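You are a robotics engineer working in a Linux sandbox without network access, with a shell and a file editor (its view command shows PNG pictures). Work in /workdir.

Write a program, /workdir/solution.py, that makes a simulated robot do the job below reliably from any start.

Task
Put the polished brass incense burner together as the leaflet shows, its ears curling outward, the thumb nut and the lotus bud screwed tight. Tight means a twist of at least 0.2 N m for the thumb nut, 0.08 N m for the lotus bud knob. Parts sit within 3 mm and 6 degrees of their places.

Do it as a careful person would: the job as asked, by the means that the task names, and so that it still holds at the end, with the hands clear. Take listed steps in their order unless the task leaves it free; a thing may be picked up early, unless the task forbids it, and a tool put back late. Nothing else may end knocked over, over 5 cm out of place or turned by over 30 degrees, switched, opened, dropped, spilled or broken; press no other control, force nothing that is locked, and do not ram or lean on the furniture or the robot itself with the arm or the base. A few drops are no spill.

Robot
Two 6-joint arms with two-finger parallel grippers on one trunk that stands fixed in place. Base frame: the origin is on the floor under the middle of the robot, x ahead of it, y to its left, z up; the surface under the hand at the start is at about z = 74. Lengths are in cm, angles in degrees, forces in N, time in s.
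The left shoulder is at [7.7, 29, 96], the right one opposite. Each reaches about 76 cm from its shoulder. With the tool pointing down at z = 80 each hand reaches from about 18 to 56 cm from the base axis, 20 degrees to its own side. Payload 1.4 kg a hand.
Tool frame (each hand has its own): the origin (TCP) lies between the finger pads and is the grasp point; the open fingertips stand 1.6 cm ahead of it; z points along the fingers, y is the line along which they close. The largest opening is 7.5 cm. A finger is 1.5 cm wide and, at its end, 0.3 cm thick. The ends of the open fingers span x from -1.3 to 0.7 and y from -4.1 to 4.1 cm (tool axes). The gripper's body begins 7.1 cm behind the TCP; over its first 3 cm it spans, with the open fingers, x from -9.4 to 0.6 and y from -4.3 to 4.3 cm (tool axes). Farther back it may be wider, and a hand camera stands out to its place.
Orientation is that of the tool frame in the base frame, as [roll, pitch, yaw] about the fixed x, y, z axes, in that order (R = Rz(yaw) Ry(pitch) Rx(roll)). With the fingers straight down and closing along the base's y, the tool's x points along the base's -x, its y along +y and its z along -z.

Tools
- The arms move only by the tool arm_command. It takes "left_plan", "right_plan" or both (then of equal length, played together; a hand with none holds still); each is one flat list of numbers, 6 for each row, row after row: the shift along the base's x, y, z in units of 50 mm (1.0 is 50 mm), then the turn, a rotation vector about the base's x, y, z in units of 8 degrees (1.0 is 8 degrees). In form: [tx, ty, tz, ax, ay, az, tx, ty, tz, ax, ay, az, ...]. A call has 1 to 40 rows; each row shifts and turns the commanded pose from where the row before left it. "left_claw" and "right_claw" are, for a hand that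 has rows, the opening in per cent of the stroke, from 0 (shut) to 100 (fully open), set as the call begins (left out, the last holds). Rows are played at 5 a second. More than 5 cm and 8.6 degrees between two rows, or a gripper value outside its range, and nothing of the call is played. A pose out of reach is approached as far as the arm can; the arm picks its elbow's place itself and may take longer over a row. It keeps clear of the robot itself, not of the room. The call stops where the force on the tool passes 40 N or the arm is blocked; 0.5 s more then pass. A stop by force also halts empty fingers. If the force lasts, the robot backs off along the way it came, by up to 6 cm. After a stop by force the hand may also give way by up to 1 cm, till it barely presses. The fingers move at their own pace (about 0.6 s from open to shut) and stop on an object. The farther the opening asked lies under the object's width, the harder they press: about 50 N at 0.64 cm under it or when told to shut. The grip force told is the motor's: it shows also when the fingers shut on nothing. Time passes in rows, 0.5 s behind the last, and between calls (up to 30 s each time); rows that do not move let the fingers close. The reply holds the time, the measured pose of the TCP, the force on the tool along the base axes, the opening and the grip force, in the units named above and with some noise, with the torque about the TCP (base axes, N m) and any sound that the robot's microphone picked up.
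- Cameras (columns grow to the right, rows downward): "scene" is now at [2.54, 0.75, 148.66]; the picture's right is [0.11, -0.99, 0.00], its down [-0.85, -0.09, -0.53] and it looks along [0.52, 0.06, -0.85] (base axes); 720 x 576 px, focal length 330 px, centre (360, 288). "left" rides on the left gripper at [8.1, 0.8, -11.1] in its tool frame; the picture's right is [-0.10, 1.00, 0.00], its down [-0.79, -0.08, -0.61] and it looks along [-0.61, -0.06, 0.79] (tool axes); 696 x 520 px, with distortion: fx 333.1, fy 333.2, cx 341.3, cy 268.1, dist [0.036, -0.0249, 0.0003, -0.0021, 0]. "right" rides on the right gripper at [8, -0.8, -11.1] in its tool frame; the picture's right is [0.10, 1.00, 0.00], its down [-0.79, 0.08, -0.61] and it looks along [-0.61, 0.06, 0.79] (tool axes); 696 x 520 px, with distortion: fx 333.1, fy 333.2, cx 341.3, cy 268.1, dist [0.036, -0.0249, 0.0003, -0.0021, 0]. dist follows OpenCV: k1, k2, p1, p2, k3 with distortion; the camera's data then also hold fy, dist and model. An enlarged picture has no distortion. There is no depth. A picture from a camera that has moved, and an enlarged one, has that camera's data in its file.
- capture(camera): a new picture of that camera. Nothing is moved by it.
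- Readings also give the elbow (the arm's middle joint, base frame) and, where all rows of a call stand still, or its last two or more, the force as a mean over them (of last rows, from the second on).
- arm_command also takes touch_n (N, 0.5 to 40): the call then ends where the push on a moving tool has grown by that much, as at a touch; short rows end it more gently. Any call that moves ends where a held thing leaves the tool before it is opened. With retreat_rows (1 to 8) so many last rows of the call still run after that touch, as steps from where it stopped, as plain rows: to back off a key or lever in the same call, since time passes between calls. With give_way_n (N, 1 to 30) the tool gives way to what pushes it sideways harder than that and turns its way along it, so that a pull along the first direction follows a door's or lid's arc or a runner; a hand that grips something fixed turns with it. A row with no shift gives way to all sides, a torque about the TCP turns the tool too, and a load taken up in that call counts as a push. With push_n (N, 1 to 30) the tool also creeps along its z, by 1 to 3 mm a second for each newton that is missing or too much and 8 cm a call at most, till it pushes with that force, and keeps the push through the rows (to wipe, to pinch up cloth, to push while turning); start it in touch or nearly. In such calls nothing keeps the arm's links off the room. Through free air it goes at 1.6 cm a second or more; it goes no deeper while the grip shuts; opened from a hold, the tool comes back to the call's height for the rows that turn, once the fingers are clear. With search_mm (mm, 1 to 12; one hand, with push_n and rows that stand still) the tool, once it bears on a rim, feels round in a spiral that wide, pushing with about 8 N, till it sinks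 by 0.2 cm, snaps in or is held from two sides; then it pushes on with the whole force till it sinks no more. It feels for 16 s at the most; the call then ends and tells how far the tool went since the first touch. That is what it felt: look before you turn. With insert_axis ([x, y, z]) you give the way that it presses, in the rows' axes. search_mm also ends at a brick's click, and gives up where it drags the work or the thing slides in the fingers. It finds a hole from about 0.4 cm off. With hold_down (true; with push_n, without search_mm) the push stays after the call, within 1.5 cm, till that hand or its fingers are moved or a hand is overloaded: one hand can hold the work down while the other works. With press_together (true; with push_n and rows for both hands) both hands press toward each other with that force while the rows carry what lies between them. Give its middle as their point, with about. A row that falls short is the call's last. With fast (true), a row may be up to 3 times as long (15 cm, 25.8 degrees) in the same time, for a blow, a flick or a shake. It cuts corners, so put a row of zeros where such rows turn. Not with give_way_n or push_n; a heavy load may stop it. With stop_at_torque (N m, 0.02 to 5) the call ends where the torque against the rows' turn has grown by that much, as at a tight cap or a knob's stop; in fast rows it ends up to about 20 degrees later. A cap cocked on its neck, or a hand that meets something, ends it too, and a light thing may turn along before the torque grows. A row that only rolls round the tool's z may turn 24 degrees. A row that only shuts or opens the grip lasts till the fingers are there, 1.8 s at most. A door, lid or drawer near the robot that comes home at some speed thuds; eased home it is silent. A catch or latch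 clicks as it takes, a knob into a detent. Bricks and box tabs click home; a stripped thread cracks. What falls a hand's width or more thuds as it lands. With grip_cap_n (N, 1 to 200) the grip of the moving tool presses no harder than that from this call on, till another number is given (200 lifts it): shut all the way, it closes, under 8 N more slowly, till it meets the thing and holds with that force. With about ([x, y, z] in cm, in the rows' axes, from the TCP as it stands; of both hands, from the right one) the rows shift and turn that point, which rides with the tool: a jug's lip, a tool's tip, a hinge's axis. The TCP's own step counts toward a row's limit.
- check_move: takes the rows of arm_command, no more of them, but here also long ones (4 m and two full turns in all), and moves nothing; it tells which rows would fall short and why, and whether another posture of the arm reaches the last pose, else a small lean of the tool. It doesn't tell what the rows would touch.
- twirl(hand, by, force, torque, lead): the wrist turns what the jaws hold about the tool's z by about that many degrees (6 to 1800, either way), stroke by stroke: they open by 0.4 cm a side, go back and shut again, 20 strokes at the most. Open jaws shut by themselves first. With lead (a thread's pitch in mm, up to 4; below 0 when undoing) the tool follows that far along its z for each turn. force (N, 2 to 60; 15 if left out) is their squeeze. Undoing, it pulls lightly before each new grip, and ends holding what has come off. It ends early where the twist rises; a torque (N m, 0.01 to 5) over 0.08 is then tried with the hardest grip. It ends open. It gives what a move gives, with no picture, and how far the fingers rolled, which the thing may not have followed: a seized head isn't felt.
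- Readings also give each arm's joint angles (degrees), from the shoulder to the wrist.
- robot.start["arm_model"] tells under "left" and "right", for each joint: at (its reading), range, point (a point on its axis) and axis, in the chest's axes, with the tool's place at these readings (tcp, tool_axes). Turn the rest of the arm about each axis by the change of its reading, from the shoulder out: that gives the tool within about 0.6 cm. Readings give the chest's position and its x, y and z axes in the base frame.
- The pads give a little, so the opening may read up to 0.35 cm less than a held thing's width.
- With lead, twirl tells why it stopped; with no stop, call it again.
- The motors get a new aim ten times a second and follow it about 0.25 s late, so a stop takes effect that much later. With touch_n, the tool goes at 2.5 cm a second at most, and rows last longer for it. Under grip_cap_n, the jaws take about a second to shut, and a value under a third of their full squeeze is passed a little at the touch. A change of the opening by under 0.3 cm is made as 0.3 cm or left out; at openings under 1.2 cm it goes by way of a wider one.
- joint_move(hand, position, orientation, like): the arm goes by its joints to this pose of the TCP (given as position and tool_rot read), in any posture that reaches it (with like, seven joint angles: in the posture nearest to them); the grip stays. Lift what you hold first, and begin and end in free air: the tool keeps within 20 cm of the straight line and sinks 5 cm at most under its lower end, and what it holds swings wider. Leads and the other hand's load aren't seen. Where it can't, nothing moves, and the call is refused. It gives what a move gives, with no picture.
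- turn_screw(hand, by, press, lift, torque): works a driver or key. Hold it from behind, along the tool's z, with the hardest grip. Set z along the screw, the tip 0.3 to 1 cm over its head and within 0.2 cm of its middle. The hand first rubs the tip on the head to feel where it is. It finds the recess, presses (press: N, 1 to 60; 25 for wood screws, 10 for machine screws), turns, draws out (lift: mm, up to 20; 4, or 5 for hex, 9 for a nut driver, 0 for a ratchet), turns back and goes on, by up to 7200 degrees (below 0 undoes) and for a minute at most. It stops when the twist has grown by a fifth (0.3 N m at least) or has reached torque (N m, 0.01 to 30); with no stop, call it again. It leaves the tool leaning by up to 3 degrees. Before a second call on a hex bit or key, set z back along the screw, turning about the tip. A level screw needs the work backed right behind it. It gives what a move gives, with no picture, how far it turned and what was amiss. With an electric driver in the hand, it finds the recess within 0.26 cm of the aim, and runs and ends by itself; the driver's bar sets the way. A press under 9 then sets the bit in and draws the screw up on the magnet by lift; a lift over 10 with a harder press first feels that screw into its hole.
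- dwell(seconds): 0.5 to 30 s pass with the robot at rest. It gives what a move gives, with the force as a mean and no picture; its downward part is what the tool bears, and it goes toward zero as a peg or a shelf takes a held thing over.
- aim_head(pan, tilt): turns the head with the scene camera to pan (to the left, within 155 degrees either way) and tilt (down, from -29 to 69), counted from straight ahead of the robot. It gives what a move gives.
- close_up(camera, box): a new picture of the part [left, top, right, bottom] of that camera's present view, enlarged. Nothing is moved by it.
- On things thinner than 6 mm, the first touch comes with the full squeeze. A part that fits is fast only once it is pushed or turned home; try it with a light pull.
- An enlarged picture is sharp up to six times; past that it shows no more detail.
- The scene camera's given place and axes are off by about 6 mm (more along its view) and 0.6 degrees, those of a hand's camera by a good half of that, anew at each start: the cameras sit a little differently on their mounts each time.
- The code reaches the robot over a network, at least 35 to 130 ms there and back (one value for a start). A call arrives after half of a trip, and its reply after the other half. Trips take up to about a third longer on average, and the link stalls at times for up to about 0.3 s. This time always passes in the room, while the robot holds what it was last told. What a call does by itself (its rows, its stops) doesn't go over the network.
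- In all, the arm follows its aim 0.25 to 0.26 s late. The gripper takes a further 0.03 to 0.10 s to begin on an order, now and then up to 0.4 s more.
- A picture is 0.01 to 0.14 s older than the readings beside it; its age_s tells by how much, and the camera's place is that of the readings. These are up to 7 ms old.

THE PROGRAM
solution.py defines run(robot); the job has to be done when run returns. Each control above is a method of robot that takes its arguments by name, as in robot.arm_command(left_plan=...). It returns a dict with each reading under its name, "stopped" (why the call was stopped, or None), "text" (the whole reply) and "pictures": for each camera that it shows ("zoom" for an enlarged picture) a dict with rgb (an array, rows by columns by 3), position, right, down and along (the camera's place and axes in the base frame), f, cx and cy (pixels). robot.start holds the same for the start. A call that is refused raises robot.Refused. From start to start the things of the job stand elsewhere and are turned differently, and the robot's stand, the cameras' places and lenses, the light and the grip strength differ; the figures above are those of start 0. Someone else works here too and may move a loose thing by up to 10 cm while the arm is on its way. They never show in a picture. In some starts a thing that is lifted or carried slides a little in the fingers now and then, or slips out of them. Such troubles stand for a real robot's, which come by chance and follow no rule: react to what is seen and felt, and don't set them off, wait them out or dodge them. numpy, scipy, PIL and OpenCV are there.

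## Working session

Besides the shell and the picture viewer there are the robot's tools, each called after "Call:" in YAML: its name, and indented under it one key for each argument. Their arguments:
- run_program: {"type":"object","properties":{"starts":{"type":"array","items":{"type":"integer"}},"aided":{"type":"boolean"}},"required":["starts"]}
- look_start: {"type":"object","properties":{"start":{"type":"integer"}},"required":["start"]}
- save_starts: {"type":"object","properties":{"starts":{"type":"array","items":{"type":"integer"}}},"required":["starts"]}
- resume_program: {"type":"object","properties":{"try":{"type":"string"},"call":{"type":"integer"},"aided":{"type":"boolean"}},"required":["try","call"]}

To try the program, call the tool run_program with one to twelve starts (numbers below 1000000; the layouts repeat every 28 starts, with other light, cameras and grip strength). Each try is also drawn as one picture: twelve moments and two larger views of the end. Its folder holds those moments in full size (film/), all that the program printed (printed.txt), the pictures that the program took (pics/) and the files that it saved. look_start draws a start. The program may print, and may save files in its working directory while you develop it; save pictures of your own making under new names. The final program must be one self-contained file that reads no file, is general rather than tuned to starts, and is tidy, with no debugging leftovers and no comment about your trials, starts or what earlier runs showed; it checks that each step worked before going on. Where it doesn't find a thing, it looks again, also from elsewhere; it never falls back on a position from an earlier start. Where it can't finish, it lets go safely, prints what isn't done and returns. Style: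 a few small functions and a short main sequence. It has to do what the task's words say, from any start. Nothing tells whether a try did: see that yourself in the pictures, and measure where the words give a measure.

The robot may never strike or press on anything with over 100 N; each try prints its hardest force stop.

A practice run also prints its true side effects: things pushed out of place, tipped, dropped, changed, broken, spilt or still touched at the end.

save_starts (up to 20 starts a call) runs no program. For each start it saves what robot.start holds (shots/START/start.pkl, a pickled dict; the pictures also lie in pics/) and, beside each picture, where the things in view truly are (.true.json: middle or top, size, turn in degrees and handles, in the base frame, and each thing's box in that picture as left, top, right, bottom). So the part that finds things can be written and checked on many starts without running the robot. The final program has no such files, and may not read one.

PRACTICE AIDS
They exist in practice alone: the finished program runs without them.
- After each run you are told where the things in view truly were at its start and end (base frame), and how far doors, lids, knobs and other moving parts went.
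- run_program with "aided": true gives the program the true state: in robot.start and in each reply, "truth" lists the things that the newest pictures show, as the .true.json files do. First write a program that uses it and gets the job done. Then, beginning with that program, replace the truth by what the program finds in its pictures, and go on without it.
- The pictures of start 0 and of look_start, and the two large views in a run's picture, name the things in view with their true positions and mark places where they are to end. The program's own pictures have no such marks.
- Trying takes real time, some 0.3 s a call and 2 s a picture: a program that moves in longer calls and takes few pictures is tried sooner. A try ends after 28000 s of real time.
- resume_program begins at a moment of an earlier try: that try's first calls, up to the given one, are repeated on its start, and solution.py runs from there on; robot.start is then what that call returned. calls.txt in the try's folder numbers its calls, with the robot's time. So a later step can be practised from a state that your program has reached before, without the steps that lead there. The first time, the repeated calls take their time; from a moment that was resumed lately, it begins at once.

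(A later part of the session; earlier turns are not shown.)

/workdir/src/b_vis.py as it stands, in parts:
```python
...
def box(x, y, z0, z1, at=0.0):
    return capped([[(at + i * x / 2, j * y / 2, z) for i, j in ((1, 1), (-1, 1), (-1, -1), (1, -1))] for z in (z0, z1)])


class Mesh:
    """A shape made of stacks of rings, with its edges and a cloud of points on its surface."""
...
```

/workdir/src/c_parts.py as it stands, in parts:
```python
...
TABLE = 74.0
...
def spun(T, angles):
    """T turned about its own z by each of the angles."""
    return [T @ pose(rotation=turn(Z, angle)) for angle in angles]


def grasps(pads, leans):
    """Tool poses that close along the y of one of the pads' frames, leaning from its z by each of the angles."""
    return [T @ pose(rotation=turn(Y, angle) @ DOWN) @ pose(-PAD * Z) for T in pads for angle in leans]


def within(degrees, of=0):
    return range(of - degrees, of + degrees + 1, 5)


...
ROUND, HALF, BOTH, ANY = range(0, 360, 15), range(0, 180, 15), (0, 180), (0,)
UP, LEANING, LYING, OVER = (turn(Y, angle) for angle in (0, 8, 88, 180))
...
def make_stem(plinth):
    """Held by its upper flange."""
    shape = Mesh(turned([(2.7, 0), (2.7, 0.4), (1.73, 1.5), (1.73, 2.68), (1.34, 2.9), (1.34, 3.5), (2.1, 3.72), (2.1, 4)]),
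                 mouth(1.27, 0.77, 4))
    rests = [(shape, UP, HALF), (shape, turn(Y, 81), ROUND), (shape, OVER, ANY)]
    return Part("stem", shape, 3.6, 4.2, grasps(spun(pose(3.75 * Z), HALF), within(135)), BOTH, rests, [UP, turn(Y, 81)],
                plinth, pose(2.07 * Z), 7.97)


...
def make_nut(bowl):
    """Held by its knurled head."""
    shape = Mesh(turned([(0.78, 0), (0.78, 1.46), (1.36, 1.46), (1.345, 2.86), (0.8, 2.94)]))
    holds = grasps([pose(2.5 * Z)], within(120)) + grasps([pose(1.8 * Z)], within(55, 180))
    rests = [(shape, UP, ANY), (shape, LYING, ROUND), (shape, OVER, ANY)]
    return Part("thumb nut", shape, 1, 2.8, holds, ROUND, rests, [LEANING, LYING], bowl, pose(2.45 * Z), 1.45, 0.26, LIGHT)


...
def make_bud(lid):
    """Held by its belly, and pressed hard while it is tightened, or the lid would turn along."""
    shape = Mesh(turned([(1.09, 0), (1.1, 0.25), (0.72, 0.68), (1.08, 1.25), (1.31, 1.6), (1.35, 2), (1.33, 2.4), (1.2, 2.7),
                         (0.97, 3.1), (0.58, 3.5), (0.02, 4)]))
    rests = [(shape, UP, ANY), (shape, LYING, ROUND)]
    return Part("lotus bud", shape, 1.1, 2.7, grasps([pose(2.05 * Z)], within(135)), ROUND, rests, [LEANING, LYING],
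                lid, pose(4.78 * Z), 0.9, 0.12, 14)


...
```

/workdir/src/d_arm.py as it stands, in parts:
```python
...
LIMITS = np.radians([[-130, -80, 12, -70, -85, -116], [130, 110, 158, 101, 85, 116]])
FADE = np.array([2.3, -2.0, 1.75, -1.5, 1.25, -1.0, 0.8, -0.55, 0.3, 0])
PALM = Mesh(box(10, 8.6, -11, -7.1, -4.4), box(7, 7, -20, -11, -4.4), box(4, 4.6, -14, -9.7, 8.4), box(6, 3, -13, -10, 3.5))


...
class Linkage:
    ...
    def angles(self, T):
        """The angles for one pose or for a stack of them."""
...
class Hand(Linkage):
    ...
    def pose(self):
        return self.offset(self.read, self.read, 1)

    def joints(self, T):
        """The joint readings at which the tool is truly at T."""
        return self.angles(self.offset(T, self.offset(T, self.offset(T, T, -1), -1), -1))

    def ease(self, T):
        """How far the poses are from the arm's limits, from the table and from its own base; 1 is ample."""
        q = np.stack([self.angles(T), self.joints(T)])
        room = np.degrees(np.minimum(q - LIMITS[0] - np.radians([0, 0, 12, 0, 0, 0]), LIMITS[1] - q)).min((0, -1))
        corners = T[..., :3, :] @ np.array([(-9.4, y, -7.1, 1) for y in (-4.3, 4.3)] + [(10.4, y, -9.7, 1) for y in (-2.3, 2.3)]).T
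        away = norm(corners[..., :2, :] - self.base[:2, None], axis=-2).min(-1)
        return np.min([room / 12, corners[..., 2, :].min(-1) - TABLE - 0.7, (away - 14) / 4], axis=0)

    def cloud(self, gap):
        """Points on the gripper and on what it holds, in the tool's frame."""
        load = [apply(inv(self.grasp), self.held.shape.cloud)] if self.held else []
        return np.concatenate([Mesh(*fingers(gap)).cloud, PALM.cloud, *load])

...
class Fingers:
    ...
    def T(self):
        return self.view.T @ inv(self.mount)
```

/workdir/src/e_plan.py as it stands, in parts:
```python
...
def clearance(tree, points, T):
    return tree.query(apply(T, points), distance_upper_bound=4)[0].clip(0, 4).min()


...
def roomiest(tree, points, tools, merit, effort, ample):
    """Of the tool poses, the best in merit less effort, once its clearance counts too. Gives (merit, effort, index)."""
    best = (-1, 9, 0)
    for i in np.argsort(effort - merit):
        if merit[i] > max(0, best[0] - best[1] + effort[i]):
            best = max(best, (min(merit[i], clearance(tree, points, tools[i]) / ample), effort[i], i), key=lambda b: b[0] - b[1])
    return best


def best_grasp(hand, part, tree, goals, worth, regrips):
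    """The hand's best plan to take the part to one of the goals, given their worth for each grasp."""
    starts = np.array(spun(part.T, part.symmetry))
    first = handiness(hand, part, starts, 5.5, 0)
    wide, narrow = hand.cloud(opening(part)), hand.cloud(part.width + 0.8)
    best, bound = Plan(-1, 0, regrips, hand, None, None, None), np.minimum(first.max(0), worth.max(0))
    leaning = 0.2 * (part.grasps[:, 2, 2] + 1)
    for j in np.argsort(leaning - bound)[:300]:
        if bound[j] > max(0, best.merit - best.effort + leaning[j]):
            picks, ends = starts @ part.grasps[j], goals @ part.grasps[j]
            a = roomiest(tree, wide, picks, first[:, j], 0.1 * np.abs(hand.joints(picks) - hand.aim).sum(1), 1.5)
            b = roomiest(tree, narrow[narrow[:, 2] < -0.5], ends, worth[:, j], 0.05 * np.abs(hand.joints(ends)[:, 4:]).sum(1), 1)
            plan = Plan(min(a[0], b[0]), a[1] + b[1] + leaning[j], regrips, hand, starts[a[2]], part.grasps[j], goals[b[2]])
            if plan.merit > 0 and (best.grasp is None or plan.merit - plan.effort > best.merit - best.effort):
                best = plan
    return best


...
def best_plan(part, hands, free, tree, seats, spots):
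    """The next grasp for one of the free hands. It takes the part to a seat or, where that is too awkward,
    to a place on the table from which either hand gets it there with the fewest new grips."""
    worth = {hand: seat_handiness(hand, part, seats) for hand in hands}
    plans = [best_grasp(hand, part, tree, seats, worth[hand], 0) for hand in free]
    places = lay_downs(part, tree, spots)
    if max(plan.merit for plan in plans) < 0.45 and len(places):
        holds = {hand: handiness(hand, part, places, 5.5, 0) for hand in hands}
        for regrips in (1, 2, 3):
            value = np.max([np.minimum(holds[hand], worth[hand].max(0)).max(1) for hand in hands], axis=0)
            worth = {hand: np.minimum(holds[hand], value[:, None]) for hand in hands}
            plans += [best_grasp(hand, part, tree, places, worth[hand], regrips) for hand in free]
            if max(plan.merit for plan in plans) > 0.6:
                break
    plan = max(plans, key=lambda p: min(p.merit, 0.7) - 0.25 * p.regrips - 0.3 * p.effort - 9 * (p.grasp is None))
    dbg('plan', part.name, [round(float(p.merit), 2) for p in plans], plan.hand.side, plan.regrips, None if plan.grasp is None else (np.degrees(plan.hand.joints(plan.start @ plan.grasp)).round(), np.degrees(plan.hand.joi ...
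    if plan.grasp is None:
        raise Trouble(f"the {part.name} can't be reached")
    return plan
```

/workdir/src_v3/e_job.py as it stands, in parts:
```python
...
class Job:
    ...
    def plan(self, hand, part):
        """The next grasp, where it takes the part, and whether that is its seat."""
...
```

View /workdir/v/a.png

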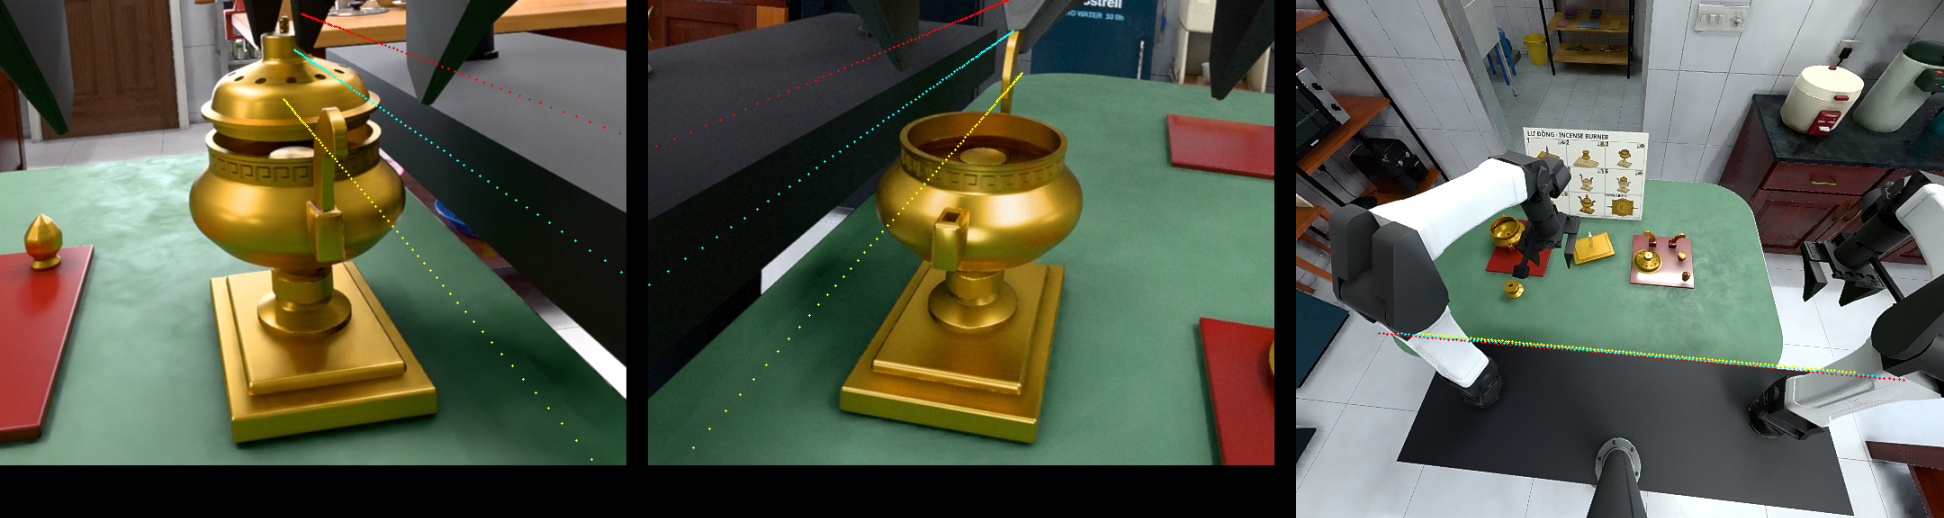

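```bash
cd /workdir; python3 - <<'E'
s=open('src/d_arm.py').read()
a=s.index("    def ease("); b=s.index("    def cloud(")
s=s[:a]+'''    def ease(self, T):
        """How far the poses are from the arm's limits, from the table and from the robot's own platform; 1 is ample."""
        q = np.stack([self.angles(T), self.joints(T)])
        room = np.degrees(np.minimum(q - LIMITS[0] - np.radians([0, 0, 12, 0, 0, 0]), LIMITS[1] - q)).min((0, -1))
        x, y, z = np.moveaxis(T[..., :3, :] @ np.c_[CORNERS, np.ones(len(CORNERS))].T, -2, 0)
        away = np.hypot(x - self.base[0], y - self.base[1]).min(-1)
        above = np.maximum(x - PLATFORM[0], z - PLATFORM[1]).min(-1)
        return np.min([room / 12, z.min(-1) - TABLE - 0.7, (away - 12) / 4, (above - 1) / 2], axis=0)

'''+s[b:]
s=s.replace('''PALM = Mesh(box(10, 8.6, -11, -7.1, -4.4), box(7, 7, -20, -11, -4.4), box(4, 4.6, -14, -9.7, 8.4), box(6, 3, -13, -10, 3.5))
''','''PALM = Mesh(*[box(10, 8.6, z, z + 1.95, -4.4) for z in (-11, -9.05)], *[box(7, 7, z, z + 3, -4.4) for z in (-20, -17, -14)],
            box(4, 4.6, -14, -9.7, 8.4), box(6, 3, -13, -10, 3.5))
CORNERS = np.array([(x, side * y, z) for side in (-1, 1) for x, y, z in ((-9.4, 4.3, -7.1), (10.4, 2.3, -9.7), (10.4, 2.3, -14),
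                                                                         (-7.9, 3.5, -20), (-0.9, 3.5, -20))])
PLATFORM = (16, 85.5)  # x and z of the top front edge of what the arms stand on
''')
open('src/d_arm.py','w').write(s)
s=open('src/c_parts.py').read()
s=s.replace("grasps(spun(pose(3.75 * Z), HALF), within(135))","grasps(spun(pose(3.75 * Z), range(0, 360, 30)), within(135))")
s=s.replace("holds = grasps([pose(2.5 * Z)], within(120)) + grasps([pose(1.8 * Z)], within(55, 180))","holds = grasps(spun(pose(2.5 * Z), BOTH), within(120)) + grasps(spun(pose(1.8 * Z), BOTH), within(55, 180))")
s=s.replace("grasps([pose(2.05 * Z)], within(135)), ROUND, rests, [LEANING, LYING],","grasps(spun(pose(2.05 * Z), BOTH), within(135)), ROUND, rests, [LEANING, LYING],")
open('src/c_parts.py','w').write(s)
s=open('src/e_plan.py').read()
s=s.replace("min(merit[i], clearance(tree, points, tools[i]) / ample)","min(merit[i], (clearance(tree, points, tools[i]) - 0.3) / ample)")
s=s.replace("hand.aim).sum(1), 1.5)","hand.aim).sum(1), 1.2)").replace("[:, 4:]).sum(1), 1)","[:, 4:]).sum(1), 0.6)")
s=s.replace("None if plan.grasp is None else (np.degrees(plan.hand.joints(plan.start @ plan.grasp)).round(), np.degrees(plan.hand.joints(plan.goal @ plan.grasp)).round(), plan.goal[:3, 3], plan.goal[:3, 2]))","*([] if plan.grasp is None else [np.degrees(plan.hand.joints(T @ plan.grasp)).round().astype(int) for T in (plan.start, plan.goal)] + [plan.goal[:3, 3].round(), plan.goal[:3, 2].round(1)]))")
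open('src/e_plan.py','w').write(s)
E
export OMP_NUM_THREADS=1; (python3 tools/tplan.py 3 2,5,7 > /tmp/a.txt 2>&1 ; python3 tools/tplan.py 4,5 0,1,3,5,6,8,11 >> /tmp/a.txt 2>&1 &  python3 tools/tplan.py 7 > /tmp/b.txt 2>&1; wait); cat /tmp/a.txt /tmp/b.txt | sed 's/array//g; s/  */ /g; s/\.,/,/g; s/-1\.0/-/g'
```

```text
2 [ 46. -32. 76.] [ 0. -0. -1.] plan thumb nut [-, -, -, -, -, -, -, -] left 0
 the thumb nut can't be reached
5 [ 53. -21. 76.] [ 0. -0. 1.] plan thumb nut [-, 0.16, -, 1.2] right 1 [10 39 93 14 -4 -4] [-21 30 117 -10 0 -1] [ 46. -45. 74.] [-0.1 0. 1. ]
 9.2s
plan thumb nut [-, 0.65] right 0 [ -15 45 77 58 0 -100] [ 56 18 99 63 0 -91] [28. -5. 82.] [0. 0. 1.]
7 [ 52. -17. 76.] [0. 0. 1.] plan thumb nut [-, 0.64] right 0 [ 21 57 53 72 0 -108] [ 56 18 99 63 0 -91] [28. -5. 82.] [0. 0. 1.]
0 [ 58. -21. 78.] [ 0. -0. 1.] plan first ear [-, 1.14] right 0 [ -7 67 40 58 -51 7] [ 8 18 102 59 -51 -11] [ 31. -11. 83.] [0. 0. 1.]
1 [58. -8. 78.] [-0. 0.1 1. ] plan first ear [0.66, 0.22] left 0 [-23 72 34 32 38 -44] [-54 -19 146 2 -8 -84] [25. 1. 83.] [0. 0. 1.]
3 [58. -9. 78.] [-0. -0.1 1. ] plan first ear [-, 1.2] right 0 [ 6 62 52 36 -47 25] [ 8 18 102 59 -51 -11] [ 31. -11. 83.] [0. 0. 1.]
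5 [ 57. -11. 78.] [0. 0. 1.] plan first ear [0.71, 0.18] left 0 [-31 61 65 -6 14 -56] [ -75 -11 142 8 -49 -102] [25. 1. 83.] [0. 0. 1.]
6 [ 57. -20. 78.] [0. 0. 1.] plan first ear [0.71, 0.89] right 0 [28 58 63 31 56 -6] [82 39 73 80 59 44] [25. 1. 83.] [0. 0. 1.]
8 [ 59. -16. 78.] [0. 0. 1.] plan first ear [0.71, 0.89] right 0 [31 68 40 48 57 -2] [82 39 73 80 59 44] [25. 1. 83.] [0. 0. 1.]
11 [ 58. -25. 78.] [ 0. -0.1 1. ] plan first ear [-, 1.03] right 0 [-11 65 46 54 -53 4] [ 7 14 109 50 -52 -7] [ 31. -11. 83.] [0. 0. 1.]
0 [ 58. -12. 78.] [0. 0. 1.] plan second ear [0.71, 0.47] left 0 [-31 62 63 -5 12 -57] [ -75 -11 142 9 -49 -102] [25. 1. 83.] [0. 0. 1.]
1 [ 58. -17. 78.] [-0. -0. 1.] plan second ear [-, 1.2] right 0 [ -2 63 49 48 -50 14] [ 8 18 102 59 -51 -11] [ 31. -11. 83.] [0. 0. 1.]
3 [58. 0. 78.] [-0. 0. 1.] plan second ear [0.66, -] left 0 [-16 66 46 32 42 -34] [-54 -19 146 2 -8 -84] [25. 1. 83.] [0. 0. 1.]
5 [ 57. -21. 78.] [ 0. -0. 1.] plan second ear [-, 1.2] right 0 [ -7 61 54 47 -51 12] [ 8 18 102 59 -51 -11] [ 31. -11. 83.] [0. 0. 1.]
6 [ 57. -30. 78.] [ 0. -0.1 1. ] plan second ear [-, 0.78] right 0 [-17 62 52 50 -54 3] [ 7 9 115 41 -52 -1] [ 31. -11. 83.] [0. 0. 1.]
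8 [ 59. -26. 78.] [ 0. -0.1 1. ] plan second ear [-, 0.78] right 0 [-12 65 45 50 -53 8] [ 7 9 115 41 -52 -1] [ 31. -11. 83.] [0. 0. 1.]
11 [ 58. -15. 78.] [0. 0. 1.] plan second ear [0.71, 0.89] left 0 [-35 66 55 -1 8 -59] [ -75 -11 142 9 -49 -102] [25. 1. 83.] [0. 0. 1.]
0 [ 59. -33. 76.] [-1. 0.1 0.1] plan lotus bud [-, -, -, 1.18] right 1 [-4 46 87 3 0 0] [ 27 48 89 71 17 -29] [ 31. -25. 74.] [-0.1 -0.1 1. ]
 6.8s
plan lotus bud [-, 1.18] right 0 [ 22 17 127 36 0 -98] [ 56 13 87 80 0 -91] [28. -5. 91.] [0. 0. 1.]
1 [ 42. -16. 76.] [0.5 0.9 0.1] plan lotus bud [-, -, -, -, -, 1.16] right 2 [ 23 42 84 48 -5 -38] [ 53 60 51 68 -1 -47] [36. 3. 75.] [-0.2 1. 0. ]
 5.2s
plan lotus bud [-, -, 1.16, -] left 1 [-30 31 117 2 31 41] [-17 52 85 66 30 -51] [31. 10. 74.] [-0.1 -0.1 1. ]
 4.2s
plan lotus bud [0.56, 1.19] right 0 [ 63 55 59 66 0 -97] [ 56 13 87 80 0 -91] [28. -5. 91.] [0. 0. 1.]
2 [ 45. -21. 76.] [1. 0. 0.] plan lotus bud [-, -, -, -, -, 1.16] right 2 [12 59 55 74 -1 9] [ 24 27 116 41 7 -56] [ 31. -27. 75.] [0.2 1. 0. ]
 4.3s
plan lotus bud [-, -, -, -, -, 1.16] right 2 [ 10 17 127 29 -16 -70] [ 61 60 50 54 -6 -19] [31. 13. 75.] [0.2 1. 0. ]
 5.0s
plan lotus bud [-, -, 1.16, -] left 1 [-14 26 122 29 43 85] [-17 52 85 66 30 -51] [31. 10. 74.] [-0.1 -0.1 1. ]
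 4.3s
plan lotus bud [0.56, 1.19] right 0 [ 63 55 59 66 0 -97] [ 56 13 87 80 0 -91] [28. -5. 91.] [0. 0. 1.]
3 [ 43. -10. 76.] [-0.7 -0.7 0.1] plan lotus bud [-, -, -, 0.99] right 1 [ 27 33 107 8 -8 -12] [-22 53 87 74 -25 30] [ 31. -30. 74.] [-0.1 0.1 1. ]
 4.0s
plan lotus bud [-, 1.19] right 0 [ 9 17 128 36 0 -96] [ 56 13 87 80 0 -91] [28. -5. 91.] [0. 0. 1.]
4 [ 41. -19. 76.] [-0.8 0.5 0.1] plan lotus bud [-, -, -, -, -, 1.16] right 2 [ 9 50 73 65 -8 42] [-15 61 51 75 -1 5] [ 48. -41. 75.] [-0.9 0.3 0. ]
 7.9s
plan lotus bud [-, -, -, 1.16] right 1 [-12 31 121 -14 5 6] [ -6 52 86 74 -19 28] [ 31. -25. 74.] [-0.1 0.1 1. ]
 6.7s
plan lotus bud [-, 1.19] right 0 [ 20 20 122 37 0 -75] [ 56 13 87 80 0 -91] [28. -5. 91.] [0. 0. 1.]
5 [ 45. -21. 76.] [-0.9 -0.5 0.1] plan lotus bud [-, -, -, 1.18] right 1 [ 9 29 119 -5 -12 -15] [ 6 52 86 75 19 -28] [ 31. -35. 74.] [-0.1 -0.1 1. ]
 6.5s
plan lotus bud [-, 1.19] right 0 [ -1 17 127 36 0 -101] [ 56 13 87 80 0 -91] [28. -5. 91.] [0. 0. 1.]
6 [ 46. -35. 76.] [0.3 0.9 0.1] plan lotus bud [-, -, -, 1.18] right 1 [ 9 62 60 75 28 -57] [-24 25 127 -14 -3 -3] [ 41. -45. 74.] [ 0.1 -0. 1. ]
 6.1s
plan lotus bud [-, 1.18] right 0 [ -17 36 95 49 0 -102] [ 56 12 87 80 0 -91] [28. -5. 91.] [0. 0. 1.]
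7 [ 46. -15. 76.] [0.5 0.9 0.1] plan lotus bud [-, -, -, -, -, 1.16] right 2 [ 17 40 89 34 -16 -41] [ 61 61 50 54 -6 -19] [31. 13. 75.] [0.2 1. 0. ]
 6.6s
plan lotus bud [-, -, 1.16, -] left 1 [-14 26 122 29 43 85] [-17 52 85 66 30 -51] [31. 10. 74.] [-0.1 -0.1 1. ]
 6.6s
plan lotus bud [0.55, 1.18] right 0 [ 63 55 59 66 0 -97] [ 56 13 87 80 0 -91] [28. -5. 91.] [0. 0. 1.]
8 [ 53. -22. 76.] [ 1. -0.1 0.1] plan lotus bud [-, -, -, -, -, 1.16] right 2 [10 51 68 44 4 14] [ 61 61 50 54 -6 -19] [31. 13. 75.] [0.2 1. 0. ]
 6.9s
plan lotus bud [-, -, 1.16, -] left 1 [-14 26 122 29 43 85] [-17 52 85 66 30 -51] [31. 10. 74.] [-0.1 -0.1 1. ]
 6.6s
plan lotus bud [0.56, 1.19] right 0 [ 63 55 59 66 0 -97] [ 56 13 87 80 0 -91] [28. -5. 91.] [0. 0. 1.]
9 [ 54. -14. 76.] [-1. 0.1 0.1] plan lotus bud [-, -, 0.02, 0.95] right 1 [24 44 91 5 20 23] [ 27 48 89 71 17 -29] [ 31. -25. 74.] [-0.1 -0.1 1. ]
 6.4s
plan lotus bud [-, 1.19] right 0 [ 22 17 127 36 0 -98] [ 56 13 87 80 0 -91] [28. -5. 91.] [0. 0. 1.]
10 [ 45. -21. 76.] [-0.4 -0.9 0.1] plan lotus bud [-, -, -, 1.19] right 1 [ 3 34 108 16 -37 -55] [-27 48 89 71 -17 29] [ 31. -35. 74.] [-0.1 0.1 1. ]
 6.3s
plan lotus bud [-, 1.19] right 0 [ -2 18 126 36 0 -92] [ 56 13 87 80 0 -91] [28. -5. 91.] [0. 0. 1.]
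11 [ 45. -24. 76.] [-1. 0.2 0.1] plan lotus bud [-, -, -, 1.19] right 1 [ 14 28 121 -5 18 22] [ 6 52 86 75 19 -28] [ 31. -35. 74.] [-0.1 -0.1 1. ]
 6.7s
plan lotus bud [-, 1.19] right 0 [ -1 17 127 36 0 -101] [ 56 13 87 80 0 -91] [28. -5. 91.] [0. 0. 1.]
```

```bash
cd /workdir; ls; ls src tools; wc -l src/*; cat tools/build.py
```

```text
cache
old
pics
runs
shots
solution.py
src
src_v3
start0
tools
v
src:
a_geo.py
b_vis.py
c_parts.py
c_z_find.py
d_arm.py
e_plan.py
f_job.py
x_dbg.py

tools:
build.py
dv.py
f3.py
f4.py
f5.py
main_dev.py
mont.py
shape.py
tfind.py
tplan.py
   54 src/a_geo.py
  191 src/b_vis.py
  135 src/c_parts.py
   80 src/c_z_find.py
  232 src/d_arm.py
   92 src/e_plan.py
  364 src/f_job.py
   58 src/x_dbg.py
 1206 total
"""build.py final | dev MAIN.py [checkpoint.pkl]"""
import sys,glob,base64
src=''.join(open(f).read() for f in sorted(glob.glob('/workdir/src/[a-w]_*.py')))
if sys.argv[1]=='final':
    src=''.join(l for l in src.splitlines(True) if not l.rstrip().endswith('# dbg'))
else:
    src+=open('/workdir/src/x_dbg.py').read()
    if len(sys.argv)>3:
        import pickle; print('resume at call',pickle.load(open(sys.argv[3],'rb'))['call'])
        src+=f"import base64\nSTATE=_pickle.loads(base64.b64decode({base64.b64encode(open(sys.argv[3],'rb').read())!r}))\n"
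    else: src+='STATE=None\n'
    src+=open(sys.argv[2]).read()
compile(src,'solution.py','exec'); open('/workdir/solution.py','w').write(src)
```

```bash
cd /workdir; cat src/a_geo.py src/b_vis.py
```

```text
"""Puts the brass incense burner together with two soft arms and their cameras.

Every part is known by its shape. Its pose comes from matching the shape's edges to pictures, first of the head camera
and then of the hand cameras, which also tell where the hands truly are. Lengths are in cm, poses are 4 x 4 matrices.
"""
from collections import namedtuple

import cv2
import numpy as np
from scipy.spatial import cKDTree
from scipy.spatial.transform import Rotation as Rot

X, Y, Z = np.eye(3)
DOWN = np.diag([-1.0, 1.0, -1.0])


def pose(place=(0, 0, 0), rotation=np.eye(3)):
    T = np.eye(4)
    T[:3, :3], T[:3, 3] = rotation, place
    return T


def turn(axis, degrees):
    return Rot.from_rotvec(unit(axis) * np.radians(degrees)).as_matrix()


def unit(v):
    return v / (np.linalg.norm(v, axis=-1, keepdims=True) + 1e-12)


def apply(T, points):
    return np.asarray(points, float) @ T[:3, :3].T + T[:3, 3]


def nudged(T, step):
    """T shifted by step[:3] and turned about its own origin by the rotation vector step[3:] (radians)."""
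    return pose(T[:3, 3] + step[:3], Rot.from_rotvec(step[3:]).as_matrix() @ T[:3, :3])


def difference(A, B):
    """The step that takes pose A to pose B."""
    return np.r_[B[:3, 3] - A[:3, 3], Rot.from_matrix(B[:3, :3] @ A[:3, :3].T).as_rotvec()]


def raised(T, height):
    return pose(height * Z) @ T


def backed(T, distance):
    return T @ pose(-distance * Z)


inv = np.linalg.inv
norm = np.linalg.norm


# Shapes and pictures

def lathe(profile, n=48):
    a = np.arange(n) * 2 * np.pi / n
    return np.array([np.c_[r * np.cos(a), r * np.sin(a), np.full(n, z)] for r, z in profile])


def capped(rings):
    rings = np.array(rings, float)
    return np.array([rings[0] * 0 + rings[0].mean(0), *rings, rings[-1] * 0 + rings[-1].mean(0)])


def box(x, y, z0, z1, at=0.0):
    return capped([[(at + i * x / 2, j * y / 2, z) for i, j in ((1, 1), (-1, 1), (-1, -1), (1, -1))] for z in (z0, z1)])


class Mesh:
    """A shape made of stacks of rings, with its edges and a cloud of points on its surface."""

    def __init__(self, *stacks):
        self.stacks, faces, edges = stacks, [], []
        for P in stacks:
            Q = np.roll(P, -1, 1)
            N = unit(np.cross(Q[1:] - P[:-1], P[1:] - Q[:-1]))
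            faces += [np.stack(t, 2).reshape(-1, 3, 3) for t in ((P[:-1], Q[:-1], Q[1:]), (P[:-1], Q[1:], P[1:]))]
            edges += [np.stack(e, 2).reshape(-1, 4, 3) for e in
                      ((P[1:-1], Q[1:-1], N[:-1], N[1:]), (P[:-1], P[1:], np.roll(N, 1, 1), N))]
        self.faces, self.edges = np.concatenate(faces), np.concatenate(edges)
        self.sharp = (self.edges[:, 2] * self.edges[:, 3]).sum(1) < 0.8
        points = np.linspace(self.edges[:, 0], self.edges[:, 1], 12).reshape(-1, 3)
        self.cloud = points[np.unique(np.round(points / 0.8), axis=0, return_index=True)[1]]
        self.middle, extent = (points.min(0) + points.max(0)) / 2, np.ptp(points, axis=0)
        self.size, self.breadth = extent.max(), max(extent[:2].min(), 2.5)


class Body:
    def __init__(self, mesh, T=None):
        self.mesh, self.T = mesh, T

    def cloud(self):
        return apply(self.T, self.mesh.cloud)

    def middle(self):
        return apply(self.T, self.mesh.middle)


class View:
    """A picture without distortion and the pose T of its camera."""

    def __init__(self, picture):
        U, _, V = np.linalg.svd(np.array([picture[k] for k in ("right", "down", "along")], float).T)
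        self.read = self.T = pose(picture["position"], U @ V)
        self.f, self.centre = picture["f"], np.array([picture["cx"], picture["cy"]]) - 0.5
        self.rgb = np.asarray(picture["rgb"]).astype(np.float32)
        self.size = np.array(self.rgb.shape[1::-1])
        r, g, b = cv2.split(cv2.GaussianBlur(self.rgb, (0, 0), 1.0) + 14)
        self.features = np.dstack([np.sqrt(r + g + b) / 12, 1.3 * (g - b) / (g + b), 1.3 * (r - g) / (r + g)])
        self.maps = {}

    def pixels(self, points):
        return self.centre + self.f * ((points - self.T[:3, 3]) @ self.T[:3, :2]) / self.depth(points)[..., None]

    def depth(self, points):
        return np.maximum((points - self.T[:3, 3]) @ self.T[:3, 2], 0.5)

    def at_height(self, pixel, z):
        ray = self.T[:3, :3] @ np.r_[(pixel - self.centre) / self.f, 1]
        return self.T[:3, 3] + ray * (z - self.T[2, 3]) / ray[2]

    def normals(self, points, directions):
        d = unit(self.pixels(points + 0.01 * directions) - self.pixels(points))
        return np.c_[-d[:, 1], d[:, 0]]

    def unhidden(self, points, faces):
        """Which points lie in the picture and behind none of the triangles."""
        uv, t, z = self.pixels(points), self.pixels(faces), self.depth(faces)
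        seen = ((uv > 4) & (uv < self.size - 5)).all(1)
        e1, e2 = t[:, 1] - t[:, 0], t[:, 2] - t[:, 0]
        area = e1[:, 0] * e2[:, 1] - e1[:, 1] * e2[:, 0]
        front = (area < -1e-3) & (z.min(1) > 1)
        t, z, e1, e2, area = t[front], z[front], e1[front], e2[front], area[front]
        low, high, u, v = t.min(1), t.max(1), uv[:, :1], uv[:, 1:]
        i, j = np.nonzero((u >= low[:, 0]) & (u <= high[:, 0]) & (v >= low[:, 1]) & (v <= high[:, 1]))
        d = uv[i] - t[j, 0]
        a = (d[:, 0] * e2[j, 1] - d[:, 1] * e2[j, 0]) / area[j]
        b = (e1[j, 0] * d[:, 1] - e1[j, 1] * d[:, 0]) / area[j]
        nearness = (1 - a - b) / z[j, 0] + a / z[j, 1] + b / z[j, 2]
        seen[i[(a > -1e-3) & (b > -1e-3) & (a + b < 1.001) & (nearness * (self.depth(points)[i] - 0.3) > 1)]] = False
        return seen

    def edge_maps(self, shrink):
        """Edge strength in eight directions, in the picture shrunk by that factor."""
        if shrink not in self.maps:
            small = cv2.resize(self.features, None, fx=1 / shrink, fy=1 / shrink, interpolation=cv2.INTER_AREA)
            gy, gx = np.gradient(small, axis=(0, 1))
            s = [norm(gx * np.cos(a) + gy * np.sin(a), axis=2) for a in np.arange(8) * np.pi / 8]
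            s = np.array([cv2.GaussianBlur((e / (e + 0.05)).astype(np.float32), (0, 0), 0.7) for e in s])
            self.maps[shrink] = np.pad(s - 0.7 * np.roll(s, 4, 0), ((0, 0), (64, 64), (64, 64)))
        return self.maps[shrink]


def visible(view, body, others, count=600):
    """Points along those edges of the body that the view should show, and their directions, in the body's frame."""
    a, b, n1, n2 = body.mesh.edges.transpose(1, 0, 2)
    ray = apply(inv(body.T), view.T[:3, 3]) - a
    front1, front2 = (ray * n1).sum(1) > 0, (ray * n2).sum(1) > 0
    drawn = (front1 != front2) | (body.mesh.sharp & front1)
    a, b = a[drawn], b[drawn]
    length = norm(view.pixels(apply(body.T, a)) - view.pixels(apply(body.T, b)), axis=1)
    total = np.cumsum(length)
    at = np.arange(1, total[-1], max(3.0, total[-1] / count))
    i = np.searchsorted(total, at)
    points = b[i] + (a - b)[i] * ((total[i] - at) / length[i])[:, None]
    faces = np.concatenate([apply(o.T, o.mesh.faces) for o in {body, *others}])
    seen = view.unhidden(apply(body.T, points), faces)
    return points[seen], unit(b - a)[i][seen]


def nearest_edges(view, body, points, directions, reach):
    """For each point: its pixel, its normal, and the offset and strength of the likeliest edge within reach pixels."""
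    world = apply(body.T, points)
    uv, n = view.pixels(world), view.normals(world, directions @ body.T[:3, :3].T)
    t = np.arange(-int(reach) - 3, int(reach) + 4)
    line, along = uv[:, None] + t[:, None] * n[:, None], 1.5 * n[:, None, ::-1] * [1, -1]
    f = sum(cv2.remap(view.features, np.float32(line + k * along), None, cv2.INTER_LINEAR, borderMode=cv2.BORDER_REPLICATE)
            for k in (-1, 0, 1)) / 3
    s = norm(f[:, 2:] - f[:, :-2], axis=2)
    s, t = s / (s + 0.08), t[2:-2]
    a, b, c = s[:, :-2], s[:, 1:-1], s[:, 2:]
    merit = b * ((b >= a) & (b > c)) * np.exp(-(t / reach) ** 2)
    i, k = np.arange(len(s)), merit.argmax(1)
    a, b, c = a[i, k], b[i, k], c[i, k]
    offset = t[k] + np.clip(0.5 * (c - a) / (2 * b - a - c + 1e-9), -0.5, 0.5)
    return uv, n, offset, np.where(merit[i, k] > 0, np.clip((b - 0.15) / 0.45, 0, 1), 0)


def doubt(across, up, tilt, yaw):
    return np.r_[across, across, up, np.radians([tilt, tilt, yaw])]


def fit(views, bodies, loose, others=(), reaches=(16, 8, 4, 2.5)):
    """Moves the loose bodies and views, given as {thing: doubt}, till the bodies' edges match the pictures.
    Gives for each body the share of its visible edges that the pictures show."""
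    index = {thing: slice(6 * i, 6 * i + 6) for i, thing in enumerate(loose)}
    first = [thing.T for thing in loose]
    prior = np.concatenate(list(loose.values())) ** -2.0
    for reach in reaches:
        pairs = [(view, body, *visible(view, body, [*bodies, *others])) for view in views for body in bodies]
        for _ in range(4):
            H, g = np.diag(prior), prior * np.concatenate([difference(thing.T, T) for thing, T in zip(loose, first)])
            shown = {body: [np.zeros(3)] for body in bodies}
            for view, body, points, directions in (p for p in pairs if len(p[2]) > 3):
                uv, n, offset, strength = nearest_edges(view, body, points, directions, reach)
                world = apply(body.T, points)
                G = np.c_[view.f * n, -((uv - view.centre) * n).sum(1)] @ view.T[:3, :3].T / view.depth(world)[:, None]
                J = np.zeros((len(world), len(g)))
                for thing, sign in ((body, 1), (view, -1)):
                    if thing in index:
                        J[:, index[thing]] = sign * np.c_[G, np.cross(world - thing.T[:3, 3], G)]
                weight = strength / (reach ** 2 + (2.5 * offset) ** 2)
                H, g = H + J.T @ (J * weight[:, None]), g + J.T @ (weight * offset)
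                shown[body].append(strength * (np.abs(offset) < 1.5))
            step = np.linalg.solve(H, g)
            for thing in loose:
                thing.T = nudged(thing.T, step[index[thing]])
    return [np.concatenate(shown[body]).mean() for body in bodies]


def best_shift(view, bodies, others, radius):
    """How well the bodies' edges match at best when they are shifted across the view by up to radius cm, and that shift."""
    scale = view.f / view.depth(bodies[0].middle())
    shrink = max(1, round(scale * radius / 40 + 0.5), round(scale * bodies[0].mesh.size / 130))
    edges = [(body, *visible(view, body, [*bodies, *others], 200)) for body in bodies]
    world = np.concatenate([apply(body.T, points) for body, points, _ in edges])
    if len(world) < 10:
        return 0.0, np.zeros(3)
    n = view.normals(world, np.concatenate([directions @ body.T[:3, :3].T for body, _, directions in edges]))
    bins = np.round(np.arctan2(n[:, 1], n[:, 0]) * 8 / np.pi).astype(int) % 8
    maps, r = view.edge_maps(shrink), int(scale * radius / shrink) + 1
    corners = ((view.pixels(world) + 0.5) / shrink).astype(int) + 64 - r
    score = sum(maps[b, v:v + 2 * r + 1, u:u + 2 * r + 1] for b, (u, v) in zip(bins, corners)) / (len(bins) + 10)
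    v, u = np.unravel_index(score.argmax(), score.shape)
    return float(score.max()), view.T[:3, :2] @ [u - r, v - r] * shrink / scale


def likeliest(view, body, poses, others, radius):
    """The poses, each shifted to where the body's edges match best, the likeliest first."""
    matches = [(*best_shift(view, [Body(body.mesh, T)], others, radius), T) for T in poses]
    return [pose(shift) @ T for _, shift, T in sorted(matches, key=lambda match: -match[0])]
```

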